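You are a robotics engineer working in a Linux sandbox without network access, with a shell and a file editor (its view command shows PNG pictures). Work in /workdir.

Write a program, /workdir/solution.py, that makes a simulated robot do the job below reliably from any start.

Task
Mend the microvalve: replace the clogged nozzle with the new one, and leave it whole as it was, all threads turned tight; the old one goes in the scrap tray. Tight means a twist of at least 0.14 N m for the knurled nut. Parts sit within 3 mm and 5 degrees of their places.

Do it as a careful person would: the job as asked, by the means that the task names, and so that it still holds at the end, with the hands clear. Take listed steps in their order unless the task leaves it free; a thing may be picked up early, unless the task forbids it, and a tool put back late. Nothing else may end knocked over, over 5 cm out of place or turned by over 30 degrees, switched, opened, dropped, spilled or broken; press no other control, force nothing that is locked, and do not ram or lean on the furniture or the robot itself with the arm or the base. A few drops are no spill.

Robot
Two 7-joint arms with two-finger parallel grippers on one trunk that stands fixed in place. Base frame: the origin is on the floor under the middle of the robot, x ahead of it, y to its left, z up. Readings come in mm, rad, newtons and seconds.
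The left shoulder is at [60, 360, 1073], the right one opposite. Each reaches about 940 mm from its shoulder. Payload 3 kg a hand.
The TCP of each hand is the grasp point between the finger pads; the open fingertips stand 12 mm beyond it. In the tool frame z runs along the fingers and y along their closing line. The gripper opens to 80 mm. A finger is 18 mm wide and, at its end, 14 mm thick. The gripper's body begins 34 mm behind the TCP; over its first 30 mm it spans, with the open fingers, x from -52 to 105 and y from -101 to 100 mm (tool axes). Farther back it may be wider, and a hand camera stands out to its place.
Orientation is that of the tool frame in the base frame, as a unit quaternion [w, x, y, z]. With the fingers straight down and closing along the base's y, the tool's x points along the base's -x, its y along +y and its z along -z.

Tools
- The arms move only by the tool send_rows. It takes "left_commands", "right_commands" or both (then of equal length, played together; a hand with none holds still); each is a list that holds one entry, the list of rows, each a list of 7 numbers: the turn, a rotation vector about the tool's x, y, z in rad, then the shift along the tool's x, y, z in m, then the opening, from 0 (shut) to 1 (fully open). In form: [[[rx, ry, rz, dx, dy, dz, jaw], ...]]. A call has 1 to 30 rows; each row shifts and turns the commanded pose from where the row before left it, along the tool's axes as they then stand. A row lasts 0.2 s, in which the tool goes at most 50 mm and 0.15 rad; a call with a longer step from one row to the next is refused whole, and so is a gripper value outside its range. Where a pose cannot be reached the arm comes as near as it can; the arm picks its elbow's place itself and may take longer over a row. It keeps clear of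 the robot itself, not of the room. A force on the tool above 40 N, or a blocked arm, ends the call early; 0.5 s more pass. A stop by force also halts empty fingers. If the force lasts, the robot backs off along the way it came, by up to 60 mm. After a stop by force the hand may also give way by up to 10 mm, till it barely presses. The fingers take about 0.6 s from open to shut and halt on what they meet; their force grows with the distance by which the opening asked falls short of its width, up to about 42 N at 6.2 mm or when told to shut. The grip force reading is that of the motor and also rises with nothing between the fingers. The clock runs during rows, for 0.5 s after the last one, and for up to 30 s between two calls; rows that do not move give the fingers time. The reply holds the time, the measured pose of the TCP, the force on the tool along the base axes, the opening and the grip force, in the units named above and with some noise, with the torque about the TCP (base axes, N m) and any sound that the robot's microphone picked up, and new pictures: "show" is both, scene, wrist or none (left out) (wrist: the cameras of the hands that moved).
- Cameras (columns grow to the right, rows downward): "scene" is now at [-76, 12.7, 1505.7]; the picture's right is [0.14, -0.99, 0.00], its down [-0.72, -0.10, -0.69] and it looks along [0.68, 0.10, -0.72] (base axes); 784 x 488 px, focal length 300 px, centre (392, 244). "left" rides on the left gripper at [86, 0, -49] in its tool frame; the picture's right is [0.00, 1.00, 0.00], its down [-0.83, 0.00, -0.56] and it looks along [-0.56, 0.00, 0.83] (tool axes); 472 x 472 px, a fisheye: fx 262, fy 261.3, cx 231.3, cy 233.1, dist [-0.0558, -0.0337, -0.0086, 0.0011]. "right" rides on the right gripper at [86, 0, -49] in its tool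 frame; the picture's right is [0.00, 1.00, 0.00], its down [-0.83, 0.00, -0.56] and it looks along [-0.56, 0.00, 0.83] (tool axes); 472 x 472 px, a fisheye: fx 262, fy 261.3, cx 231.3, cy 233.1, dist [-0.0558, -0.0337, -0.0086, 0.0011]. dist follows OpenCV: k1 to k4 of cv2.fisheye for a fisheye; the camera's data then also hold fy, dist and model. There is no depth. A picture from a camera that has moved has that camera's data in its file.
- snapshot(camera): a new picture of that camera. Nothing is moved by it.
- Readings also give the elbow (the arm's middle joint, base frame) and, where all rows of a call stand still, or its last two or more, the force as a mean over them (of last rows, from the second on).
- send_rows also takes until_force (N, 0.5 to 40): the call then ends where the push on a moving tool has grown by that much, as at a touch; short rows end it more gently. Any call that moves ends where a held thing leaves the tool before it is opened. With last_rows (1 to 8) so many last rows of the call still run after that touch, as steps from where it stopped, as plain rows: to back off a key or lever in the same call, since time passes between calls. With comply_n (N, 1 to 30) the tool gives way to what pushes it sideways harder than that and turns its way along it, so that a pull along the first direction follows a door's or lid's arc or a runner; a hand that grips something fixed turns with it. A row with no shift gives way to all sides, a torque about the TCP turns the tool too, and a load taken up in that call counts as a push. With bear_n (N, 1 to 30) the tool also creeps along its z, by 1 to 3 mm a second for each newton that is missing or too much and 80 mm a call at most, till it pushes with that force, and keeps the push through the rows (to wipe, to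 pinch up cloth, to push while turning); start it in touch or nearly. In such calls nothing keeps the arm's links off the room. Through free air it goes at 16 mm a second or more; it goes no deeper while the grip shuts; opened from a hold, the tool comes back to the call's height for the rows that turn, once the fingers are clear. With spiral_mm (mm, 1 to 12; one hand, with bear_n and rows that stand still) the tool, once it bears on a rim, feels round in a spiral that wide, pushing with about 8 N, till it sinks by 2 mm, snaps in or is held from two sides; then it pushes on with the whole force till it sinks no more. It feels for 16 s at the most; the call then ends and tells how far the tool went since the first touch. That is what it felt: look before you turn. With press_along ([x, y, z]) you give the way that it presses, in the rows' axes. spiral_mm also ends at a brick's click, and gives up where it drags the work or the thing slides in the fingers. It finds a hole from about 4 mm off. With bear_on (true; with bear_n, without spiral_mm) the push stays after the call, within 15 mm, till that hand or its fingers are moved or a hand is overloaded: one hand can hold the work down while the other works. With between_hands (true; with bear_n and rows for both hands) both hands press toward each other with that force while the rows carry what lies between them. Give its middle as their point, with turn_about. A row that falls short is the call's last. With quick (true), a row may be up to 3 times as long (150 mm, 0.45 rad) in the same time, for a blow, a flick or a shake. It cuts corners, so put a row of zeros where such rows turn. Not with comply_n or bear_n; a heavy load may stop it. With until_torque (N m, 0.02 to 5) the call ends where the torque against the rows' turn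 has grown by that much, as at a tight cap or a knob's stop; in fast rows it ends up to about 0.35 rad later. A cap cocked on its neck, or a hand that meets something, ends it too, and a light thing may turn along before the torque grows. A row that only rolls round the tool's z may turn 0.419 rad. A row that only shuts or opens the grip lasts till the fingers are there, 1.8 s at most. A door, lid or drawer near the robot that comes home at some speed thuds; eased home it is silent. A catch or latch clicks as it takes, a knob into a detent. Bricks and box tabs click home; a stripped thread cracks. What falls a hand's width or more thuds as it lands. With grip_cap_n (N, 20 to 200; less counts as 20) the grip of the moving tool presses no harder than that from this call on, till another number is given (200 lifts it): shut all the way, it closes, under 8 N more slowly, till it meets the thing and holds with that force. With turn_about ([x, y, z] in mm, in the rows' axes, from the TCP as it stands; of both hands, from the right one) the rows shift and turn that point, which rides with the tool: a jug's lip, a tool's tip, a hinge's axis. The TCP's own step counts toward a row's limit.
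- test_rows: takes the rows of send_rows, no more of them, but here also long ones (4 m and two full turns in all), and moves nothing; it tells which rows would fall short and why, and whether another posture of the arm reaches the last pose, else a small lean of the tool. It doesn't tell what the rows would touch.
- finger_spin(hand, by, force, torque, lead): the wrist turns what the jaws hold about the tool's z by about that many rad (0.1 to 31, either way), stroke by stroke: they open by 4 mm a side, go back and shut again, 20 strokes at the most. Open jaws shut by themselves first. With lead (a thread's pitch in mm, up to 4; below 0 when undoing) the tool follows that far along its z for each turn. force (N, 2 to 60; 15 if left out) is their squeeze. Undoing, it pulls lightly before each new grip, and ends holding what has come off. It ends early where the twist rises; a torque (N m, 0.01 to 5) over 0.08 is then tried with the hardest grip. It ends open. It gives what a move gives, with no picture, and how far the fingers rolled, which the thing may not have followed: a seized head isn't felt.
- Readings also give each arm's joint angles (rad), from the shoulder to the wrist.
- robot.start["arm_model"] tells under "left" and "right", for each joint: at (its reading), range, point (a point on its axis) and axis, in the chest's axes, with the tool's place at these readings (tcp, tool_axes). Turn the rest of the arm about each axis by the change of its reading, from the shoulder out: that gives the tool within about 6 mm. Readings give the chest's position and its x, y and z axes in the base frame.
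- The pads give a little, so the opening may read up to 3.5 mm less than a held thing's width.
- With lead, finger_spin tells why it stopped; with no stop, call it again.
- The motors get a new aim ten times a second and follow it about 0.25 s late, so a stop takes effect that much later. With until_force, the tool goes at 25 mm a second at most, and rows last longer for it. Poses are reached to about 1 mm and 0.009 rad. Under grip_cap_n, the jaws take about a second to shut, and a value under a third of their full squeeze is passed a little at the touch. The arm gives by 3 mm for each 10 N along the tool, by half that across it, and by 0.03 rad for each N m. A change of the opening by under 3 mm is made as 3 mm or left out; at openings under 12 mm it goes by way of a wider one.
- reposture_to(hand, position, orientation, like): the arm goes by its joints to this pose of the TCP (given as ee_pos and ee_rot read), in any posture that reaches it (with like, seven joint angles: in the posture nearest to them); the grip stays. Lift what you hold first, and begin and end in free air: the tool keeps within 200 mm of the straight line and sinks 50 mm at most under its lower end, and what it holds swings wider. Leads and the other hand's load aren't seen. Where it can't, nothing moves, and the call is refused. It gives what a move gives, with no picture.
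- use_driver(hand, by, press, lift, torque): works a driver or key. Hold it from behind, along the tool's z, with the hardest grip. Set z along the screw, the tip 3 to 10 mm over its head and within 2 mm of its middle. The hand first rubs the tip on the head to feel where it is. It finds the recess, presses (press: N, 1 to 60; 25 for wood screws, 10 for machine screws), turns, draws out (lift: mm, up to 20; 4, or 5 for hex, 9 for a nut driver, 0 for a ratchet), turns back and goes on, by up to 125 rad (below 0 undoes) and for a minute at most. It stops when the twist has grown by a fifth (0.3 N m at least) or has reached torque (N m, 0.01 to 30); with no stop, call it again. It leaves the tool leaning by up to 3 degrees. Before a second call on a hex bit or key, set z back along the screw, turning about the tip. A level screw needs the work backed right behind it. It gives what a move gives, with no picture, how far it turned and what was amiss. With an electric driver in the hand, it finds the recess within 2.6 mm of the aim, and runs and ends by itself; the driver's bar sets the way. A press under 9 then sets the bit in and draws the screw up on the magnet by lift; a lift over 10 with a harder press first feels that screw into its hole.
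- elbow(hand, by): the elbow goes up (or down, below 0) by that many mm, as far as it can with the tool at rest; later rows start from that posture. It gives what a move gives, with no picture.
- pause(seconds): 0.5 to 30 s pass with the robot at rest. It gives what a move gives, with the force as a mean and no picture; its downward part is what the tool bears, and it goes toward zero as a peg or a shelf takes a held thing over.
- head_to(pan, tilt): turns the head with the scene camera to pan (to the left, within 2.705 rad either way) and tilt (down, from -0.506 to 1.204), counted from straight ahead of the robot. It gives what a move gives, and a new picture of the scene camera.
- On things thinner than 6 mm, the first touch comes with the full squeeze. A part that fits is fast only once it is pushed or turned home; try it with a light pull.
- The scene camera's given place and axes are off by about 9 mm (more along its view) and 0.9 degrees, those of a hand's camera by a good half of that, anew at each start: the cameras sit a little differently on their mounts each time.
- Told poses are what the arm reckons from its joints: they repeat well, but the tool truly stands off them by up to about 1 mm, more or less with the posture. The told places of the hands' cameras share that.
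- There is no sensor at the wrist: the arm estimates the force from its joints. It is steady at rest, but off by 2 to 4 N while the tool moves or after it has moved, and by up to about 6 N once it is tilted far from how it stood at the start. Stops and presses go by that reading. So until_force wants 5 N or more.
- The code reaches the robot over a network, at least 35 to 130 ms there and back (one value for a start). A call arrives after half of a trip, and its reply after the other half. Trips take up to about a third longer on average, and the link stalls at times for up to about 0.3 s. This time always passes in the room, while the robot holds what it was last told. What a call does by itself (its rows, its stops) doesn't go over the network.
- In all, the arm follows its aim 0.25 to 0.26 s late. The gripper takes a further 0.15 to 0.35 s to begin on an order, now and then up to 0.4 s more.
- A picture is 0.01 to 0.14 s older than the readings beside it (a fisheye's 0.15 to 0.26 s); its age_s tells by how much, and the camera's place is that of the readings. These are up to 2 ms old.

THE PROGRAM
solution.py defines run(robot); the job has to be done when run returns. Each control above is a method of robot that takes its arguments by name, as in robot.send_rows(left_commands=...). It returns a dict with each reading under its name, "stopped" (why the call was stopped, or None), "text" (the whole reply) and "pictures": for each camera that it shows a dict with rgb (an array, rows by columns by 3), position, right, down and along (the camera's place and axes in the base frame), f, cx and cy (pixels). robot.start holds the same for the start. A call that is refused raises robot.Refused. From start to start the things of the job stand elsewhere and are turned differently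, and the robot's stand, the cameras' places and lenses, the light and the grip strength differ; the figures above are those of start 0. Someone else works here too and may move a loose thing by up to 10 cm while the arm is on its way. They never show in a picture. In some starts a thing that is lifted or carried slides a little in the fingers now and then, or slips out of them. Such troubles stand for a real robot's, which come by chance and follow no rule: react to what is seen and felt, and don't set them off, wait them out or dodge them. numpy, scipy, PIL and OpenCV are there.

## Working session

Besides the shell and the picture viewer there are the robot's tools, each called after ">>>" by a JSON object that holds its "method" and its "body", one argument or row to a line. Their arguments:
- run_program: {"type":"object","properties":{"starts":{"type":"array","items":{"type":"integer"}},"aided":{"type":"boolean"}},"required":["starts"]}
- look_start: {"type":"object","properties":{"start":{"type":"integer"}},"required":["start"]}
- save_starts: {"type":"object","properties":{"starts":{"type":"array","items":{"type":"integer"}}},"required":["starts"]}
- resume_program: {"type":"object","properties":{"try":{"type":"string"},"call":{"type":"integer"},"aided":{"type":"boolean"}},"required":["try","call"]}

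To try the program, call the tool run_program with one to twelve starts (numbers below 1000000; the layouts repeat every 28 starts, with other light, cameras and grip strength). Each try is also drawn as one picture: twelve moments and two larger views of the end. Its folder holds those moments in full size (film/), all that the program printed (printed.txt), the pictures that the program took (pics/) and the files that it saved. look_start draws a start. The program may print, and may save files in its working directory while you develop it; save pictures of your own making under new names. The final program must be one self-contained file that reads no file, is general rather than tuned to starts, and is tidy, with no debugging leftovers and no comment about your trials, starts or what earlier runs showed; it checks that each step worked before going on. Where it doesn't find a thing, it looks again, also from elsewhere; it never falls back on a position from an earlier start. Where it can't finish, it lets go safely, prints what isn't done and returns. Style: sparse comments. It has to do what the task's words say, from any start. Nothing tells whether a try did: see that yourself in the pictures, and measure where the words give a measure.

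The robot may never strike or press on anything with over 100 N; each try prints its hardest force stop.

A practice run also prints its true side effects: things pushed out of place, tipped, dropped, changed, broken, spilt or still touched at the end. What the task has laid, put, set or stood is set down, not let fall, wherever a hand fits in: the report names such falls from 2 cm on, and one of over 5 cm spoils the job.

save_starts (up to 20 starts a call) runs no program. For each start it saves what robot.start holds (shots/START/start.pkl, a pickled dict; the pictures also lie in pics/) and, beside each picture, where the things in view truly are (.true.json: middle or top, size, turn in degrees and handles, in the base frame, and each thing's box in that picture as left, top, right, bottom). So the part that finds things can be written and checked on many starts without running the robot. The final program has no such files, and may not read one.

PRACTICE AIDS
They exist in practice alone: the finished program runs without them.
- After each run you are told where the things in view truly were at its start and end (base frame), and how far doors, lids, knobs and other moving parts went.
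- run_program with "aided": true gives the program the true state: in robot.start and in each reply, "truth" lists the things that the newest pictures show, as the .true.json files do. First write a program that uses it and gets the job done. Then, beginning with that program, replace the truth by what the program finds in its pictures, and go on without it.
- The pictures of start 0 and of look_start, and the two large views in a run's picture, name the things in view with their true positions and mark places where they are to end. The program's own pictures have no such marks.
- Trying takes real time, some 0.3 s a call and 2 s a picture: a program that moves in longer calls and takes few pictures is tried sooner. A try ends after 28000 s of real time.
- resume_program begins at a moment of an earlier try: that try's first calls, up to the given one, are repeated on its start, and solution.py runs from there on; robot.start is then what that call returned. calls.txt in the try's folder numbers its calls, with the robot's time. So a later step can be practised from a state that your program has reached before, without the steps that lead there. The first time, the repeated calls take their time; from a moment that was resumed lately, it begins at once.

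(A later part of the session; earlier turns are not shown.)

```bash
cd /workdir && cat src/30_things.py src/40_arm.py src/50_cell.py
```

```text
# ---------------------------------------------------------------- the things

# Bench frame: origin on the bench under the valve, x along the valve, y toward its back.
USUAL_BENCH_HEIGHT = 720.0
BENCH_AREA = ((-320, 340), (-225, 260))
SUPPORTS = Boxes.spanning((-600, 600, -500, 600, -40, 0), (-70, 70, -45, 45, 0, 8),
                          (-255, -105, -118, 62, 0, 6), (115, 225, 15, 65, 0, 6))
BRASS_FITTING = Boxes.spanning((-60, -47, -4.5, 4.5, 34, 45))
VALVE = BRASS_FITTING + Boxes.spanning(
    (-47, 47, -18, 18, 8, 58), (47, 58, -6, 6, 31, 44), (-38, 38, -33, 30, 8, 21), (-42, 42, -13, 13, 58, 66),
    (-36, -24, -6, 6, 66, 76), (24, 36, -6, 6, 66, 76), (-33, -27, -3, 3, 76, 97), (27, 33, -3, 3, 76, 97),
    (-2, 2, -2, 2, 66, 73))
PEGS = Boxes.spanning((-202, -194, -48, -8, 6, 14), (-166, -158, -48, -8, 6, 14), (-222, -218, -86, -81, 6, 14),
                      (-142, -138, -86, -81, 6, 14), (145, 150, 38, 42, 6, 13), (190, 195, 38, 42, 6, 13))
STUD_OFFSET, THREAD_PITCH, THREAD_LENGTH = 30.0, 1.0, 6.0


class Grip:
    """Jaws across one of the axes (None: any across z) at point, their tips a rise above the thing's underside."""

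    def __init__(self, point, axes, width, rise, standing=True, slack=20):
        self.point, self.axes, self.width, self.rise = np.array(point, float), axes, width, rise
        self.standing, self.slack = standing, slack


class Shape:
    """A kind of thing about its middle. The first grip is the one that it is fitted with."""

    def __init__(self, pieces, colour, tint, area, grips=(), boxes=None, symmetry=360, entry=0.0, rights=10):
        self.pieces, self.colour, self.tint, self.area, self.grips = pieces, colour, tint, area, grips
        self.symmetry, self.entry, self.rights = symmetry, entry, rights
        self.corners = np.vstack(pieces)
        self.top, self.radius = self.corners[:, 2].max(), np.linalg.norm(self.corners, axis=1).max()
        self.boxes = boxes or Boxes.spanning(*[np.column_stack([p.min(0), p.max(0)]) for p in pieces])

    def below(self, R):
        """How far the thing reaches under its middle when turned by R."""
        return -(self.corners @ R[2]).min()


def level_axes(*angles):
    return np.array([turn(Z * a) @ X for a in angles])


def nozzle_shape(colour, tint, tip):
    hexagon = np.vstack([ring(9.8, z, 6, 30) for z in (-14.5, -4.5)])
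    neck = np.vstack([ring(5.75, -4.5), ring(5.75, 6.5), ring(*tip)])
    grips = [Grip((0, 0, -9.5), level_axes(0, 60, 120), 17, 2.5), Grip((0, 0, 2), None, 11.5, 12.5),
             Grip((0, 0, -9.5), None, 19.0, 2.5, standing=False, slack=25),
             Grip((0, 0, 0), [Z], 29, 2.5, standing=False, slack=10)]
    return Shape([hexagon, neck], colour, tint, (60, 750), grips, symmetry=60, entry=7, rights=24)


NEW_NOZZLE = nozzle_shape(lambda v: (v.yellow > 0.15) & (v.red > 0.04) & (v.red < 0.33), (1, 0, -1), (1, 14.5))
OLD_NOZZLE = nozzle_shape(lambda v: (v.yellow > 0.1) & (v.red > 0.08) & (v.red < 0.33) & (v.level < 0.27),
                          (0.5, 0, -1), (4, 9.5))
HOOD = Shape([np.vstack([rounded(45, 17, 4.5, -23), rounded(45, 17, 4.5, 22.4), rounded(44.5, 16.5, 4.5, 23.5),
                         rounded(43.4, 15.4, 4.5, 24)])],
             lambda v: (v.yellow < -0.13) & (v.red < -0.08), (-1, 0, 1), (900, 9000),
             [Grip((0, 0, 0), [Y], 34, 22, slack=6)], entry=41)
PLATE = Shape([np.vstack([rounded(39.5, 12, 1, z) for z in (-4.5, 4.5)])], lambda v: v.red > 0.3, (1, -1, 0),
              (400, 2800), [Grip((0, 0, 0), [Y], 24, 2, slack=6)], entry=21)
NUT = Shape([np.vstack([ring(10.25, -3), ring(10.25, 7)]), np.vstack([ring(6, -7), ring(6, -3)])], None, None, None,
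            [Grip((0, 0, 2), None, 20.5, 3.5)], symmetry=15, entry=12)
TRAY = Shape([np.vstack([rounded(55, 45, 5, z) for z in (-11, 11)])], lambda v: (v.yellow > 0.3) & (v.red < 0.2),
             (0.5, 0.5, -1), (4000, 20000),
             boxes=Boxes.spanning((-55, 55, -45, 45, -11, -7), (-55, -52, -45, 45, -7, 11), (52, 55, -45, 45, -7, 11),
                                  (-55, 55, -45, -42, -7, 11), (-55, 55, 42, 45, -7, 11)))


class Part:
    """T is where it was last known to be; seat is its place on the valve, in the bench frame."""

    def __init__(self, name, shape, seat=None, fitted=True):
        self.name, self.shape, self.T, self.lost = name, shape, None, False
        self.seat = None if seat is None else pose(seat)
        self.fitted = fitted and seat is not None

    @property
    def boxes(self):
        return NOTHING if self.T is None else self.shape.boxes.at(self.T)

    @property
    def standing(self):
        return self.T[2, 2] > 0.75


# ---------------------------------------------------------------- arms

WRIST_BACK, WRIST_ASIDE, STRETCH = 207.0, 88.0, 716.0
ROLL_RANGE = (-209.0, 119.0)
FULL_OPENING, FINGERTIP = 80.0, 12.0
CAMERA = np.array([86.0, 0.0, -49.0])


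def fingers(gap):
    spans = []
    for s in (-1, 1):
        g = s * gap / 2
        spans += [(-9, 9, g, g + s * 14, -8, 12), (-10.5, 10.5, g, g + s * 21, -21, -8),
                  (-10.5, 10.5, g, g + s * 27, -34, -21)]
    return Boxes.spanning(*spans)


PALM = Boxes.spanning((-22, 22, -101, 101, -50, -34), (-32, 32, -101, 101, -112, -50), (-52, -30, -19, 19, -82, -44),
                      (72, 84, -16, 16, -82, -55), (84, 106, -16, 16, -82, -48), (28, 80, -6, 6, -97, -65),
                      (-45, 45, -92, 45, -155, -107), (-48, 48, -48, 48, -260, -155))


class Arm:
    def __init__(self, robot, side):
        self.robot, self.side, self.sign = robot, side, 1 if side == 'left' else -1
        chest = pose(robot.start['chest position'], np.transpose(robot.start['chest axes']))
        self.shoulder = apply(chest, robot.start['arm_model'][side]['point'][0])
        self.mount, self.calibrated = np.eye(4), False
        self.load = self.hold = self.grip = None
        self.read(robot.start)
        self.aim, self.opening = self.T, FULL_OPENING

    def read(self, reply):
        w, x, y, z = reply[self.side + '_ee_rot']
        self.T = pose(reply[self.side + '_ee_pos'], Rotation.from_quat([x, y, z, w]).as_matrix())
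        self.gap = reply[self.side + '_finger_gap']
        self.force = np.array(reply[self.side + '_force'])
        self.torque = np.array(reply[self.side + '_wrist_torque'])
        self.reply = reply

    def wrist(self, T):
        """How far the arm is stretched at tool poses T, and the last joint's angle."""
        z, x = T[..., :3, 2], T[..., :3, 0]
        back = self.shoulder - T[..., :3, 3] + WRIST_BACK * z
        along = np.sum(back * z, -1)
        across = back - along[..., None] * z
        roll = self.sign * np.degrees(np.arctan2(np.sum(np.cross(x, across) * z, -1), np.sum(x * across, -1)))
        middle = np.mean(ROLL_RANGE)
        return np.hypot(np.linalg.norm(across, axis=-1) - WRIST_ASIDE, along), middle + wrap(roll - middle)

    def leeway(self, T):
        """Least of the spare stretch in mm and the spare roll in degrees."""
        stretch, roll = self.wrist(T)
        return np.minimum(STRETCH - stretch, np.minimum(roll - ROLL_RANGE[0], ROLL_RANGE[1] - roll) - 6)

    def lean_and_heading(self, T):
        lean = swing(-Z, T[:3, 2])
        heading = bearing(-(lean.T @ T[:3, 0]))
        near = bearing(T[:3, 3] - self.shoulder) + self.sign * self.wrist(T)[1]
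        return Rotation.from_matrix(lean).as_rotvec(degrees=True), near + wrap(heading - near)

    def line(self, a, b, step=35.0):
        """Poses from a to b, turning the way round that the last joint allows."""
        (lean_a, head_a), (lean_b, head_b) = self.lean_and_heading(a), self.lean_and_heading(b)
        shift, lean, head = b[:3, 3] - a[:3, 3], lean_b - lean_a, head_b - head_a
        n = int(max(np.linalg.norm(shift) / step, np.hypot(np.linalg.norm(lean), head) / 7.5)) + 1
        return [pose(a[:3, 3] + t * shift, turn(lean_a + t * lean) @ turn(Z * (head_a + t * head)) @ FINGERS_DOWN)
                for t in np.arange(1, n + 1) / n]

    def rows(self, poses, openings):
        rows = []
        for before, after, opening in zip([self.aim, *poses], poses, openings):
            step = inv(before) @ after
            row = [*Rotation.from_matrix(step[:3, :3]).as_rotvec(), *step[:3, 3] / 1000, opening / FULL_OPENING]
            rows.append([float(v) for v in row])
        return {self.side + '_commands': [rows]}

    def play(self, poses, openings=None, **options):
        """Runs through the poses, one a row. False if the call was stopped."""
        openings = [self.opening] * len(poses) if openings is None else openings
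        for i in range(0, len(poses), 30):
            self.read(self.robot.send_rows(**self.rows(poses[i:i + 30], openings[i:i + 30]), **options))
            self.aim, self.opening = poses[i:i + 30][-1], openings[i:i + 30][-1]
            if self.reply['stopped'] or 'bear_n' in options:
                self.aim = self.T
            if self.reply['stopped']:
                return False
        return True

    def go(self, *stops, exact=False, **options):
        """Moves through free air and comes to rest; with exact, corrects what is left of the error."""
        poses = []
        for stop in stops:
            poses += self.line(poses[-1] if poses else self.aim, stop)
        for _ in range(3 if exact else 1):
            if not self.play(poses + [stops[-1]] * 3, **options):
                return False
            error = self.T[:3, 3] - self.aim[:3, 3]
            skew = Rotation.from_matrix(self.T[:3, :3] @ self.aim[:3, :3].T).as_rotvec(degrees=True)
            self.aim = nudged(self.aim, np.concatenate([0.7 * error, 0.4 * skew]))
            poses = self.line(self.aim, stops[-1])
            if np.linalg.norm(error) < 0.5:
                break
        return np.linalg.norm(error) < 6

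    def feel(self, goal, force=6.0):
        """Creeps toward the goal. True if something stopped the hand."""
        return not self.play(self.line(self.aim, goal, 4.0), until_force=force)

    def jaws(self, opening, cap=200):
        self.play([self.aim] * 2, [min(opening, FULL_OPENING)] * 2, grip_cap_n=cap)

    def grasp(self, width, cap=200):
        self.jaws(0.0, cap)
        return self.holds(width)

    def holds(self, width):
        return width - 4.0 < self.gap < width + 2.0

    def heard(self, sound):
        return sound in str(self.reply.get('heard', ''))

    def reaches(self, stops):
        verdict = self.robot.test_rows(**self.rows(stops, [self.opening] * len(stops)))
        return 'every row is in reach' in verdict['text']

    def body(self):
        boxes = PALM + fingers(max(self.gap, self.opening))
        return boxes + self.load.shape.boxes.at(self.hold) if self.load else boxes

    def view(self):
        picture = self.robot.snapshot(camera=self.side)['pictures'][self.side]
        return View(picture, self, fingers(self.gap).at(self.T))


# ---------------------------------------------------------------- the work cell

HOVER, OVERHEAD = 40.0, 300.0


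class Cell:
    """What is known of the bench, and moving the hands about it."""

    def __init__(self, robot):
        self.robot = robot
        self.arms = [Arm(robot, 'left'), Arm(robot, 'right')]
        self.main = self.active = self.bench = None
        self.leaflet = NOTHING
        self.hood = Part('hood', HOOD, (0, 0, 82))
        self.nuts = [Part('nut', NUT, (s * STUD_OFFSET, 0, 92)) for s in (-1, 1)]
        self.plate = Part('heater plate', PLATE, (0, 0, 80.5))
        self.old = Part('clogged nozzle', OLD_NOZZLE, (0, 0, 80.5))
        self.new = Part('new nozzle', NEW_NOZZLE, (0, 0, 80.5), fitted=False)
        self.tray = Part('scrap tray', TRAY)
        self.parts = [self.hood, *self.nuts, self.plate, self.old, self.new, self.tray]

    @property
    def level(self):
        return self.bench[2, 3]

    def uprights(self, without=None):
        boxes = (VALVE + PEGS).at(self.bench) + self.leaflet
        for part in self.parts:
            if part is not without and part not in [arm.load for arm in self.arms]:
                boxes += part.boxes
        return boxes

    def obstacles(self, without=None):
        return self.uprights(without) + SUPPORTS.at(self.bench)

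    def floor_under(self, point):
        floors = SUPPORTS.at(self.bench) + self.tray.boxes
        return self.level + 200 - floors.hit(np.array([*point[:2], self.level + 200]), -Z[None])[0]

    def on_bench(self, point):
        return all(low < c < high for c, (low, high) in zip(apply(inv(self.bench), point), BENCH_AREA))

    def rest_pose(self, arm):
        return pose(arm.shoulder + [280, arm.sign * 80, 50], hand_axes(0))

    def withdraw(self, arm):
        goal = self.rest_pose(arm)
        if self.bench is None:
            arm.go(shifted(arm.aim, Z * max(0, goal[2, 3] - arm.aim[2, 3])), goal)
        elif np.linalg.norm(arm.T[:3, 3] - goal[:3, 3]) > 20:
            self.travel(arm, goal)

    def route(self, arm, start, goal, margin):
        """The lowest up, across and down way that keeps the margin."""
        body, obstacles = arm.body(), self.obstacles()
        lowest = max(start[2, 3], goal[2, 3])
        for z in np.arange(lowest, max(lowest + 1, self.level + 380), 15):
            up, over = shifted(start, Z * (z - start[2, 3])), shifted(goal, Z * (z - goal[2, 3]))
            across = np.array(arm.line(up, over, 12))
            upright = np.array(arm.line(start, up, 12) + arm.line(over, goal, 12))
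            at_ends = body.clearance([start, goal], obstacles).min()
            if (min(arm.leeway(across).min(), arm.leeway(upright).min()) > min(0, arm.leeway(start)) - 4
                    and body.clearance(across, obstacles).min() >= margin
                    and body.clearance(upright, obstacles).min() >= min(margin, at_ends) - 2):
                return [up, over, goal]
        return None

    def travel(self, arm, goal, exact=False):
        """False if the hand lost its load or was stopped on the way."""
        stops = self.route(arm, arm.aim, goal, 14) or self.route(arm, arm.aim, goal, 6)
        if not stops:
            near = unit((arm.shoulder - self.bench[:3, 3]) * [1, 1, 0])
            via = pose(self.bench[:3, 3] + 140 * near + Z * 220, hand_axes(bearing(-near)))
            legs = self.route(arm, arm.aim, via, 6), self.route(arm, via, goal, 6)
            if not all(legs):
                raise Trouble('there is no clear way for the hand')
            stops = legs[0] + legs[1]
        return arm.go(*stops, exact=exact)

    def look(self, arm, point, ranges=(130, 170, 220, 290), earlier=(), without=None):
        """A picture of the point from a clear place, at an angle to the earlier views."""
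        options = []
        for heading, pitch, aside, distance in itertools.product(range(0, 360, 15), (-15, 0, 15, 30), (12, 34), ranges):
            R = hand_axes(heading, pitch)
            sight = R @ turn(-Y * aside) @ Z
            cost = (distance - ranges[0]) / 5 + abs(pitch) / 1.5 + abs(aside + pitch - 34) / 4
            cost += sum(max(0, 48 - angle_between(sight, point - view.eye)) * 1.5 for view in earlier)
            options.append((cost, pose(point - distance * sight - R @ CAMERA, R)))
        costs, poses = map(np.array, zip(*options))
        costs += np.abs(arm.wrist(poses)[1] - arm.wrist(arm.aim)[1]) / 15
        fine = arm.leeway(poses) > 4
        costs, poses = costs[fine], poses[fine]
        costs[arm.body().clearance(poses, self.obstacles()) < 14] = np.inf
        screens, marks = self.uprights(without), point + np.vstack([ring(12, -6, 4), [0, 0, 10]])
        for i in np.argsort(costs)[:150]:
            eye = apply(poses[i], CAMERA)
            costs[i] += 20 * np.sum(screens.hit(eye, unit(marks - eye)) < np.linalg.norm(marks - eye, axis=1) - 8)
        for i in np.argsort(costs)[:6]:
            if np.isfinite(costs[i]) and self.route(arm, arm.aim, poses[i], 6) and self.travel(arm, poses[i]):
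                return arm.view()
        raise Trouble('the hand camera cannot be brought there')
```

```bash
cd /workdir && cat src/60_finding.py
```

```text
class Finder(Cell):
    """Finding the valve and the loose things."""

    def hood_guesses(self, view):
        guesses = []
        for blob in view.blobs((view.yellow < -0.19) & (view.red < -0.14), least=40):
            point = view.on_level(blob.mean(0), USUAL_BENCH_HEIGHT + self.hood.seat[2, 3])
            area = len(blob) * (np.linalg.norm(point - view.eye) / view.lens['f']) ** 2
            if 1200 < area < 12000 and np.linalg.norm(point[:2]) < 1000:
                guesses.append(point)
        return sorted(guesses, key=lambda p: np.linalg.norm(p[:2]))

    def overhead_pair(self, arm, point):
        """Two pictures from above everything, a sideways step apart."""
        heading = bearing(point * [1, 1, 0])
        R, views = hand_axes(heading, 5), []
        for side in (arm.sign, -arm.sign):
            T = pose([*(point + turn(Z * heading) @ [-90, 70 * side, 0])[:2], USUAL_BENCH_HEIGHT + OVERHEAD + 20], R)
            while arm.wrist(T)[0] > STRETCH - 15:
                T = shifted(T, 10 * unit((arm.shoulder - T[:3, 3]) * [1, 1, 0]))
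            if not (self.travel(arm, T) if self.bench is not None else arm.go(T)):
                raise Trouble('the arm was stopped on its way')
            views.append(arm.view())
        return views

    def blob_at(self, shape, view, point):
        """The patch of the shape's colour that lies at the point's place in the picture."""
        pixel = view.project(point)
        blobs = view.blobs(shape.colour(view), least=25)
        blob = min(blobs, key=lambda b: np.linalg.norm(b - pixel, axis=1).min(), default=None)
        span = shape.radius * view.lens['f'] / np.linalg.norm(point - view.eye)
        return blob if blob is not None and np.linalg.norm(blob - pixel, axis=1).min() < span else None

    def rim(self, shape, view, blob, screens=NOTHING, depth=np.inf):
        pixels = view.outline(blob, shape.tint)
        rays = view.rays(pixels)
        hidden = (screens.hit(view.eye, rays, 2.0) < depth) | np.isfinite(view.fingers.hit(view.eye, rays, 1.5))
        return view, pixels[~hidden]

    def hood_rims(self, views, point):
        blobs = [(view, self.blob_at(HOOD, view, point)) for view in views]
        rims = [self.rim(HOOD, view, blob) for view, blob in blobs if blob is not None]
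        return [rim for rim in rims if len(rim[1]) > 30]

    def place_valve(self, hood):
        yaw = bearing(hood[:3, 0])
        if turn(Z * yaw)[:2, 1] @ hood[:2, 3] < 0:
            yaw += 180
        self.bench = pose(hood[:3, 3], turn(Z * yaw)) @ inv(self.hood.seat)
        for part in self.parts:
            if part.fitted:
                part.T = self.bench @ part.seat

    def find_valve(self):
        """Returns the arm that found it and its two overhead pictures."""
        for arm in self.arms:
            self.withdraw(arm)
        pan, tilt = self.robot.start['head pan, tilt']
        for aside in (0, 0.5, -0.5):
            view = View(self.robot.head_to(pan=pan + aside, tilt=tilt)['pictures']['scene'])
            for point in self.hood_guesses(view)[:3]:
                arm = self.active = self.nearer_arm(point + [0, -55, 0])
                views = self.overhead_pair(arm, point)
                rims = self.hood_rims(views, point)
                if len(rims) == 2:
                    point, _ = crossing(*(a for v, pixels in rims for a in (v.eye, v.rays(pixels.mean(0)))))
                    fits = [fit_pose(HOOD.pieces, pose(point, turn(Z * yaw)), rims, sliding(30, 40) + [[0, 0, 20, 0, 0, 0]])
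                            for yaw in range(0, 180, 45)]
                    hood, match = max(fits, key=lambda f: f[1])
                    if match > 0.5:
                        self.place_valve(hood)
                        return arm, views
                self.withdraw(arm)
        raise Trouble('the valve was not found')

    def nearer_arm(self, point):
        return min(self.arms, key=lambda arm: np.linalg.norm(point - arm.shoulder))

    def adjust_mount(self, arm, rims, height_known):
        """Fits the camera's seat on the hand and the hood's pose to several views."""
        rays = [(view.told, view.own_rays(pixels)) for view, pixels in rims]
        spread = np.array([4, 4, 4, 0.5, 0.5, 0.5, 20, 20, 0.01 if height_known else 10, 0.01, 0.01, 10])

        def misses(x):
            mount, hood = nudged(np.eye(4), x[:6]), nudged(self.hood.T, x[6:])
            return [off_silhouette(HOOD.pieces, hood, told @ mount, own) * 150 / np.linalg.norm((hood - told)[:3, 3])
                    for told, own in rays]

        x = np.zeros(12)
        for scale in (3.0, 0.4):
            x = least_squares(lambda x: np.concatenate([x / spread] + [0.4 * softened(m / scale) for m in misses(x)]),
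                              x, method='lm', xtol=1e-5, ftol=1e-5).x
        if np.median(np.abs(np.concatenate(misses(x)))) > 0.6:
            return False
        arm.mount, self.hood.T = nudged(np.eye(4), x[:6]), nudged(self.hood.T, x[6:])
        return True

    def touch_top(self, arm, point, heading):
        """The height of what lies under the shut fingers near the point."""
        touch = pose(point + Z * FINGERTIP, hand_axes(heading))
        if arm.opening > 0:
            self.travel(arm, shifted(touch, Z * 25))
            arm.jaws(0.0)
        arm.go(shifted(touch, Z * 10))
        felt = arm.feel(shifted(touch, -Z * 10))
        height = arm.T[2, 3] - FINGERTIP
        arm.go(shifted(touch, Z * 25))
        return height if felt else None

    def calibrate(self, arm, views=()):
        """Looks at the hood from several sides. On the valve it also gives the valve's exact place."""
        on_valve, close = self.hood.fitted and arm is self.main, []
        for count in range(1, 8):
            close.append(self.look(arm, self.hood.T[:3, 3], (150, 190, 240), close[-3:], self.hood))
            rims = self.hood_rims([*views, *close], self.hood.T[:3, 3])
            if count >= 4 and len(rims) >= 4 and self.adjust_mount(arm, rims, not on_valve):
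                break
        else:
            raise Trouble('the hand camera could not be calibrated')
        if on_valve:
            self.place_valve(self.hood.T)
            top = self.touch_top(arm, apply(self.hood.T, Z * HOOD.top), self.work_heading(arm)[0])
            arm.jaws(FULL_OPENING)
            if top is None:
                raise Trouble('the hood is not where it was seen')
            self.hood.T[2, 3] = top - HOOD.top
            self.adjust_mount(arm, rims, True)
            self.place_valve(self.hood.T)
        arm.calibrated = True

    def work_heading(self, arm):
        """The heading along the valve that leaves the arm most leeway at the nuts, and that leeway."""
        options = []
        for heading in bearing(self.bench[:3, 0]) + np.array([0, 180]):
            poses = np.array([pose(apply(self.bench, nut.seat[:3, 3] + Z * 10), hand_axes(heading + a))
                              for nut in self.nuts for a in (-55, 0, 55)])
            options.append((arm.leeway(poses).min(), -abs(arm.wrist(poses[1])[1]), heading))
        leeway, _, heading = max(options)
        return heading, leeway

    def measure_leaflet(self, views):
        points = apply(inv(self.bench), printed_points(*views))
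        points = points[(points[:, 1] > 60) & (np.abs(points[:, :2]).max(1) < 500)
                        & (points[:, 2] > 15) & (points[:, 2] < OVERHEAD)]
        terms, best = np.column_stack([np.ones(len(points)), points[:, 0], points[:, 2]]), np.zeros(0, bool)
        for trio in np.random.default_rng(0).integers(0, max(1, len(points)), (300 * (len(points) > 9), 3)):
            plane = np.linalg.lstsq(terms[trio], points[trio, 1], rcond=None)[0]
            near = np.abs(terms @ plane - points[:, 1]) < 4
            if near.sum() > best.sum() and 0 < plane[2] < 1.2:
                best = near
        if best.sum() < 10:
            return False
        foot, askew, slope = np.linalg.lstsq(terms[best], points[best, 1], rcond=None)[0]
        along, normal = unit(np.array([1, askew, 0])), unit(np.array([-askew, 1, -slope]))
        face = pose((0, foot, 0), np.column_stack([along, normal, np.cross(along, normal)]))
        extent = apply(inv(face), points[best])[:, 0]
        self.leaflet = Boxes.spanning((extent.min() - 70, extent.max() + 70, 0, 60, 0, 320)).at(self.bench @ face)
        return True

    def use(self, arm):
        if self.active is not arm:
            self.withdraw(self.active)
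            self.active = arm
        if not arm.calibrated:
            if not self.hood.fitted:
                self.overhead_pair(arm, self.hood.T[:3, 3])
            self.calibrate(arm)
        return arm

    def sightings(self, part, view, height=None):
        """Places (with their pixels) in the picture where the part could be."""
        shape, found = part.shape, []
        level = self.level + shape.top * (1.85 if shape is NUT else 0.8) if height is None else height
        if shape is NUT:
            patches = [centre[None] for centre, _ in bores(view, level)]
        else:
            mask = shape.colour(view)
            if shape in (NEW_NOZZLE, OLD_NOZZLE):
                pixels = np.argwhere(mask)
                other = self.old.boxes if part is self.new else self.new.boxes
                alike = BRASS_FITTING.at(self.bench) + other + (self.tray.boxes if part is self.new else NOTHING)
                mask[tuple(pixels[np.isfinite(alike.hit(view.eye, view.rays(pixels[:, ::-1]), 3.0))].T)] = False
            patches = view.blobs(mask)
        for blob in patches:
            point = view.on_level(blob.mean(0), level)
            distance = np.linalg.norm(point - view.eye)
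            area = len(blob) * (distance / view.lens['f']) ** 2
            if (self.on_bench(point) and view.inside(blob.mean(0))
                    and (shape is NUT or shape.area[0] < area < shape.area[1])
                    and self.leaflet.hit(view.eye, unit(point - view.eye)[None])[0] > distance - 10):
                found.append((point, blob))
        if shape is NUT:
            others = [p.T[:3, 3] for p in self.nuts if p is not part and p.T is not None]
            found = [(point, blob) for point, blob in found if self.nut_edge(view, point) > 0.5
                     and all(np.linalg.norm((point - other)[:2]) > 12 for other in others)]
        return found

    def nut_edge(self, view, bore):
        """The share of a nut's top edge about this bore that shows in the picture."""
        circles = np.array([bore + ring(r, 1, 32) for r in np.arange(7.5, 13, 0.5)])
        levels = np.log(view.sample(view.level, view.project(circles)) + 0.05)
        plain = np.abs(view.sample(view.red, view.project(circles[0]))).mean() < 0.12
        return plain * np.mean(np.abs(levels[3:] - levels[:-3]).max(0) > 0.1)

    def nearest_sighting(self, part, view, near, within, height=None):
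        found = [(np.linalg.norm((point - near)[:2]), point, blob) for point, blob in self.sightings(part, view, height)]
        distance, point, blob = min(found, key=lambda f: f[0], default=(np.inf, None, None))
        return (point, blob) if distance < within else None

    def part_rim(self, part, view, point, blob):
        screens = self.uprights(part)
        return self.rim(part.shape, view, blob, screens, np.linalg.norm(point - view.eye) + 5)

    def measure(self, part, views, near):
        """The pose of a loose part about that place, from views of it."""
        shape = part.shape
        seen = [(view, *s) for view in views for s in [self.nearest_sighting(part, view, near, shape.radius + 20)] if s]
        if len(seen) < min(2, len(views)):
            return None
        point = seen[0][1]
        if len(seen) > 1:
            point, miss = crossing(*(a for view, _, blob in seen[-2:] for a in (view.eye, view.rays(blob.mean(0)))))
            if miss > 0.4 * shape.radius + 2 or not -5 < point[2] - self.level < 110:
                return None
        if shape is NUT:
            floor = self.floor_under(point)
            if abs(point[2] - floor - 13) > 3:
                return None
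            return pose(np.mean([view.on_level(blob[0], floor + 13) for view, _, blob in seen], 0) - Z * 6)
        rims = [rim for rim in (self.part_rim(part, view, point, blob) for view, _, blob in seen) if len(rim[1]) > 10]
        if not rims:
            return None
        floor = self.level if part is self.tray else self.floor_under(point)
        nozzle = shape in (NEW_NOZZLE, OLD_NOZZLE)
        turns = [turn(Z * a) for a in ((0, 30) if nozzle else range(0, 180, 36))]
        fits = [fit_pose(shape.pieces, pose([*point[:2], floor + shape.below(R)], R), rims, sliding(20, 40)) for R in turns]
        T, match = max(fits, key=lambda f: f[1])
        if nozzle and len(rims) > 1:
            starts = [T] + [pose(point, turn(Z * a) @ turn(Y * 90)) for a in range(0, 360, 45)]
            free, better = max((fit_pose(shape.pieces, start, rims, np.diag([10, 10, 10, 40, 40, 40])) for start in starts),
                               key=lambda f: f[1])
            if angle_between(free[:3, 2], Z) > 10 or abs(free[2, 3] - T[2, 3]) > 3:
                T, match = (free, better) if better > match else (T, match)
        if part.T is not None and T[:3, 0] @ part.T[:3, 0] < 0 and not nozzle:
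            T = T @ pose(R=turn(Z * 180))
        return T if match > 0.45 else None

    def confirm(self, part, view):
        """Refines the part's pose from one picture. False if it isn't about where it was."""
        shape, middle = part.shape, part.T[:3, 3]
        sighting = self.nearest_sighting(part, view, middle, 0.6 * shape.radius, middle[2] + 6 * (shape is NUT))
        if sighting is None:
            return False
        if shape is NUT:
            T, match = pose(sighting[0] - Z * 6), 1.0
        else:
            rim = self.part_rim(part, view, middle, sighting[1])
            if len(rim[1]) < 12:
                return False
            T, match = fit_pose(shape.pieces, part.T, [rim], sliding(4, 10))
        if match < 0.55 or np.linalg.norm(T[:3, 3] - middle) > 6:
            return False
        part.T = T
        return True

    def inspect(self, part, arm, near):
        """Looks closely for the part about that place and measures it."""
        ranges = (130, 170, 220, 290) if part.shape.radius < 30 else (180, 230, 290)
        views = []
        for _ in range(4):
            views.append(self.look(arm, near, ranges, views[-2:], part))
            sighting = self.nearest_sighting(part, views[-1], near, 130)
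            if sighting is None and len(views) > 1:
                return False
            if sighting is not None:
                near = sighting[0]
                T = self.measure(part, views[-2:], near) if len(views) > 1 else None
                if T is not None:
                    part.T = T
                    return True
        return False

    def note_tray(self, views):
        for point, _ in self.sightings(self.tray, views[0]) + self.sightings(self.tray, views[-1]):
            T = self.measure(self.tray, views, point)
            if T is not None:
                self.tray.T = T
                return

    def locate(self, part):
        """Finds a loose part: where it was last, and failing that all over the bench."""
        last = part.T
        if last is not None and self.inspect(part, self.use(self.arm_for(last[:3, 3])), last[:3, 3]):
            return
        part.T, tried = None, []
        for place in ((0, -90), (180, 0), (-180, -50), (0, 90), (200, -140)):
            point = apply(self.bench, (*place, 10))
            arm, views = self.use(self.arm_for(point)), []
            for _ in range(2):
                views.append(self.look(arm, point, (260, 320), views))
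                if part is not self.tray:
                    self.note_tray(views[-1:])
                for spot, _ in self.sightings(part, views[-1]):
                    if all(np.linalg.norm(spot - t) > 25 for t in tried):
                        tried.append(spot)
                        part.T = None if last is None else pose(spot, last[:3, :3])
                        if self.inspect(part, self.use(self.arm_for(spot)), spot):
                            return
                        part.T = None
                arm = self.use(arm)
        raise Trouble(f'the {part.name} was not found')

    def arm_for(self, point):
        """The main arm, unless the place is out of its reach."""
        if self.main.wrist(pose(point + Z * 10, FINGERS_DOWN))[0] < STRETCH + 60:
            return self.main
        return self.nearer_arm(point)

    def survey(self):
        arm, views = self.find_valve()
        self.main = arm
        if self.work_heading(arm)[1] < 10:
            self.main = max(self.arms, key=lambda a: self.work_heading(a)[1])
        if self.main is not arm:
            self.withdraw(arm)
            arm = self.active = self.main
            views = self.overhead_pair(arm, self.hood.T[:3, 3])
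        if not self.measure_leaflet(views):
            self.leaflet = Boxes.spanning((-350, 350, 120, 200, 0, OVERHEAD)).at(self.bench)
        self.note_tray(views)
        self.calibrate(arm, views)
        self.measure_leaflet(views)
        self.note_tray(views)
        if self.tray.T is None:
            self.locate(self.tray)
        for point, _ in self.sightings(self.new, views[0]):
            if self.nearest_sighting(self.new, views[1], point, 12):
                self.new.T, self.new.lost = pose(point), True
        if self.new.T is None:
            self.locate(self.new)
```

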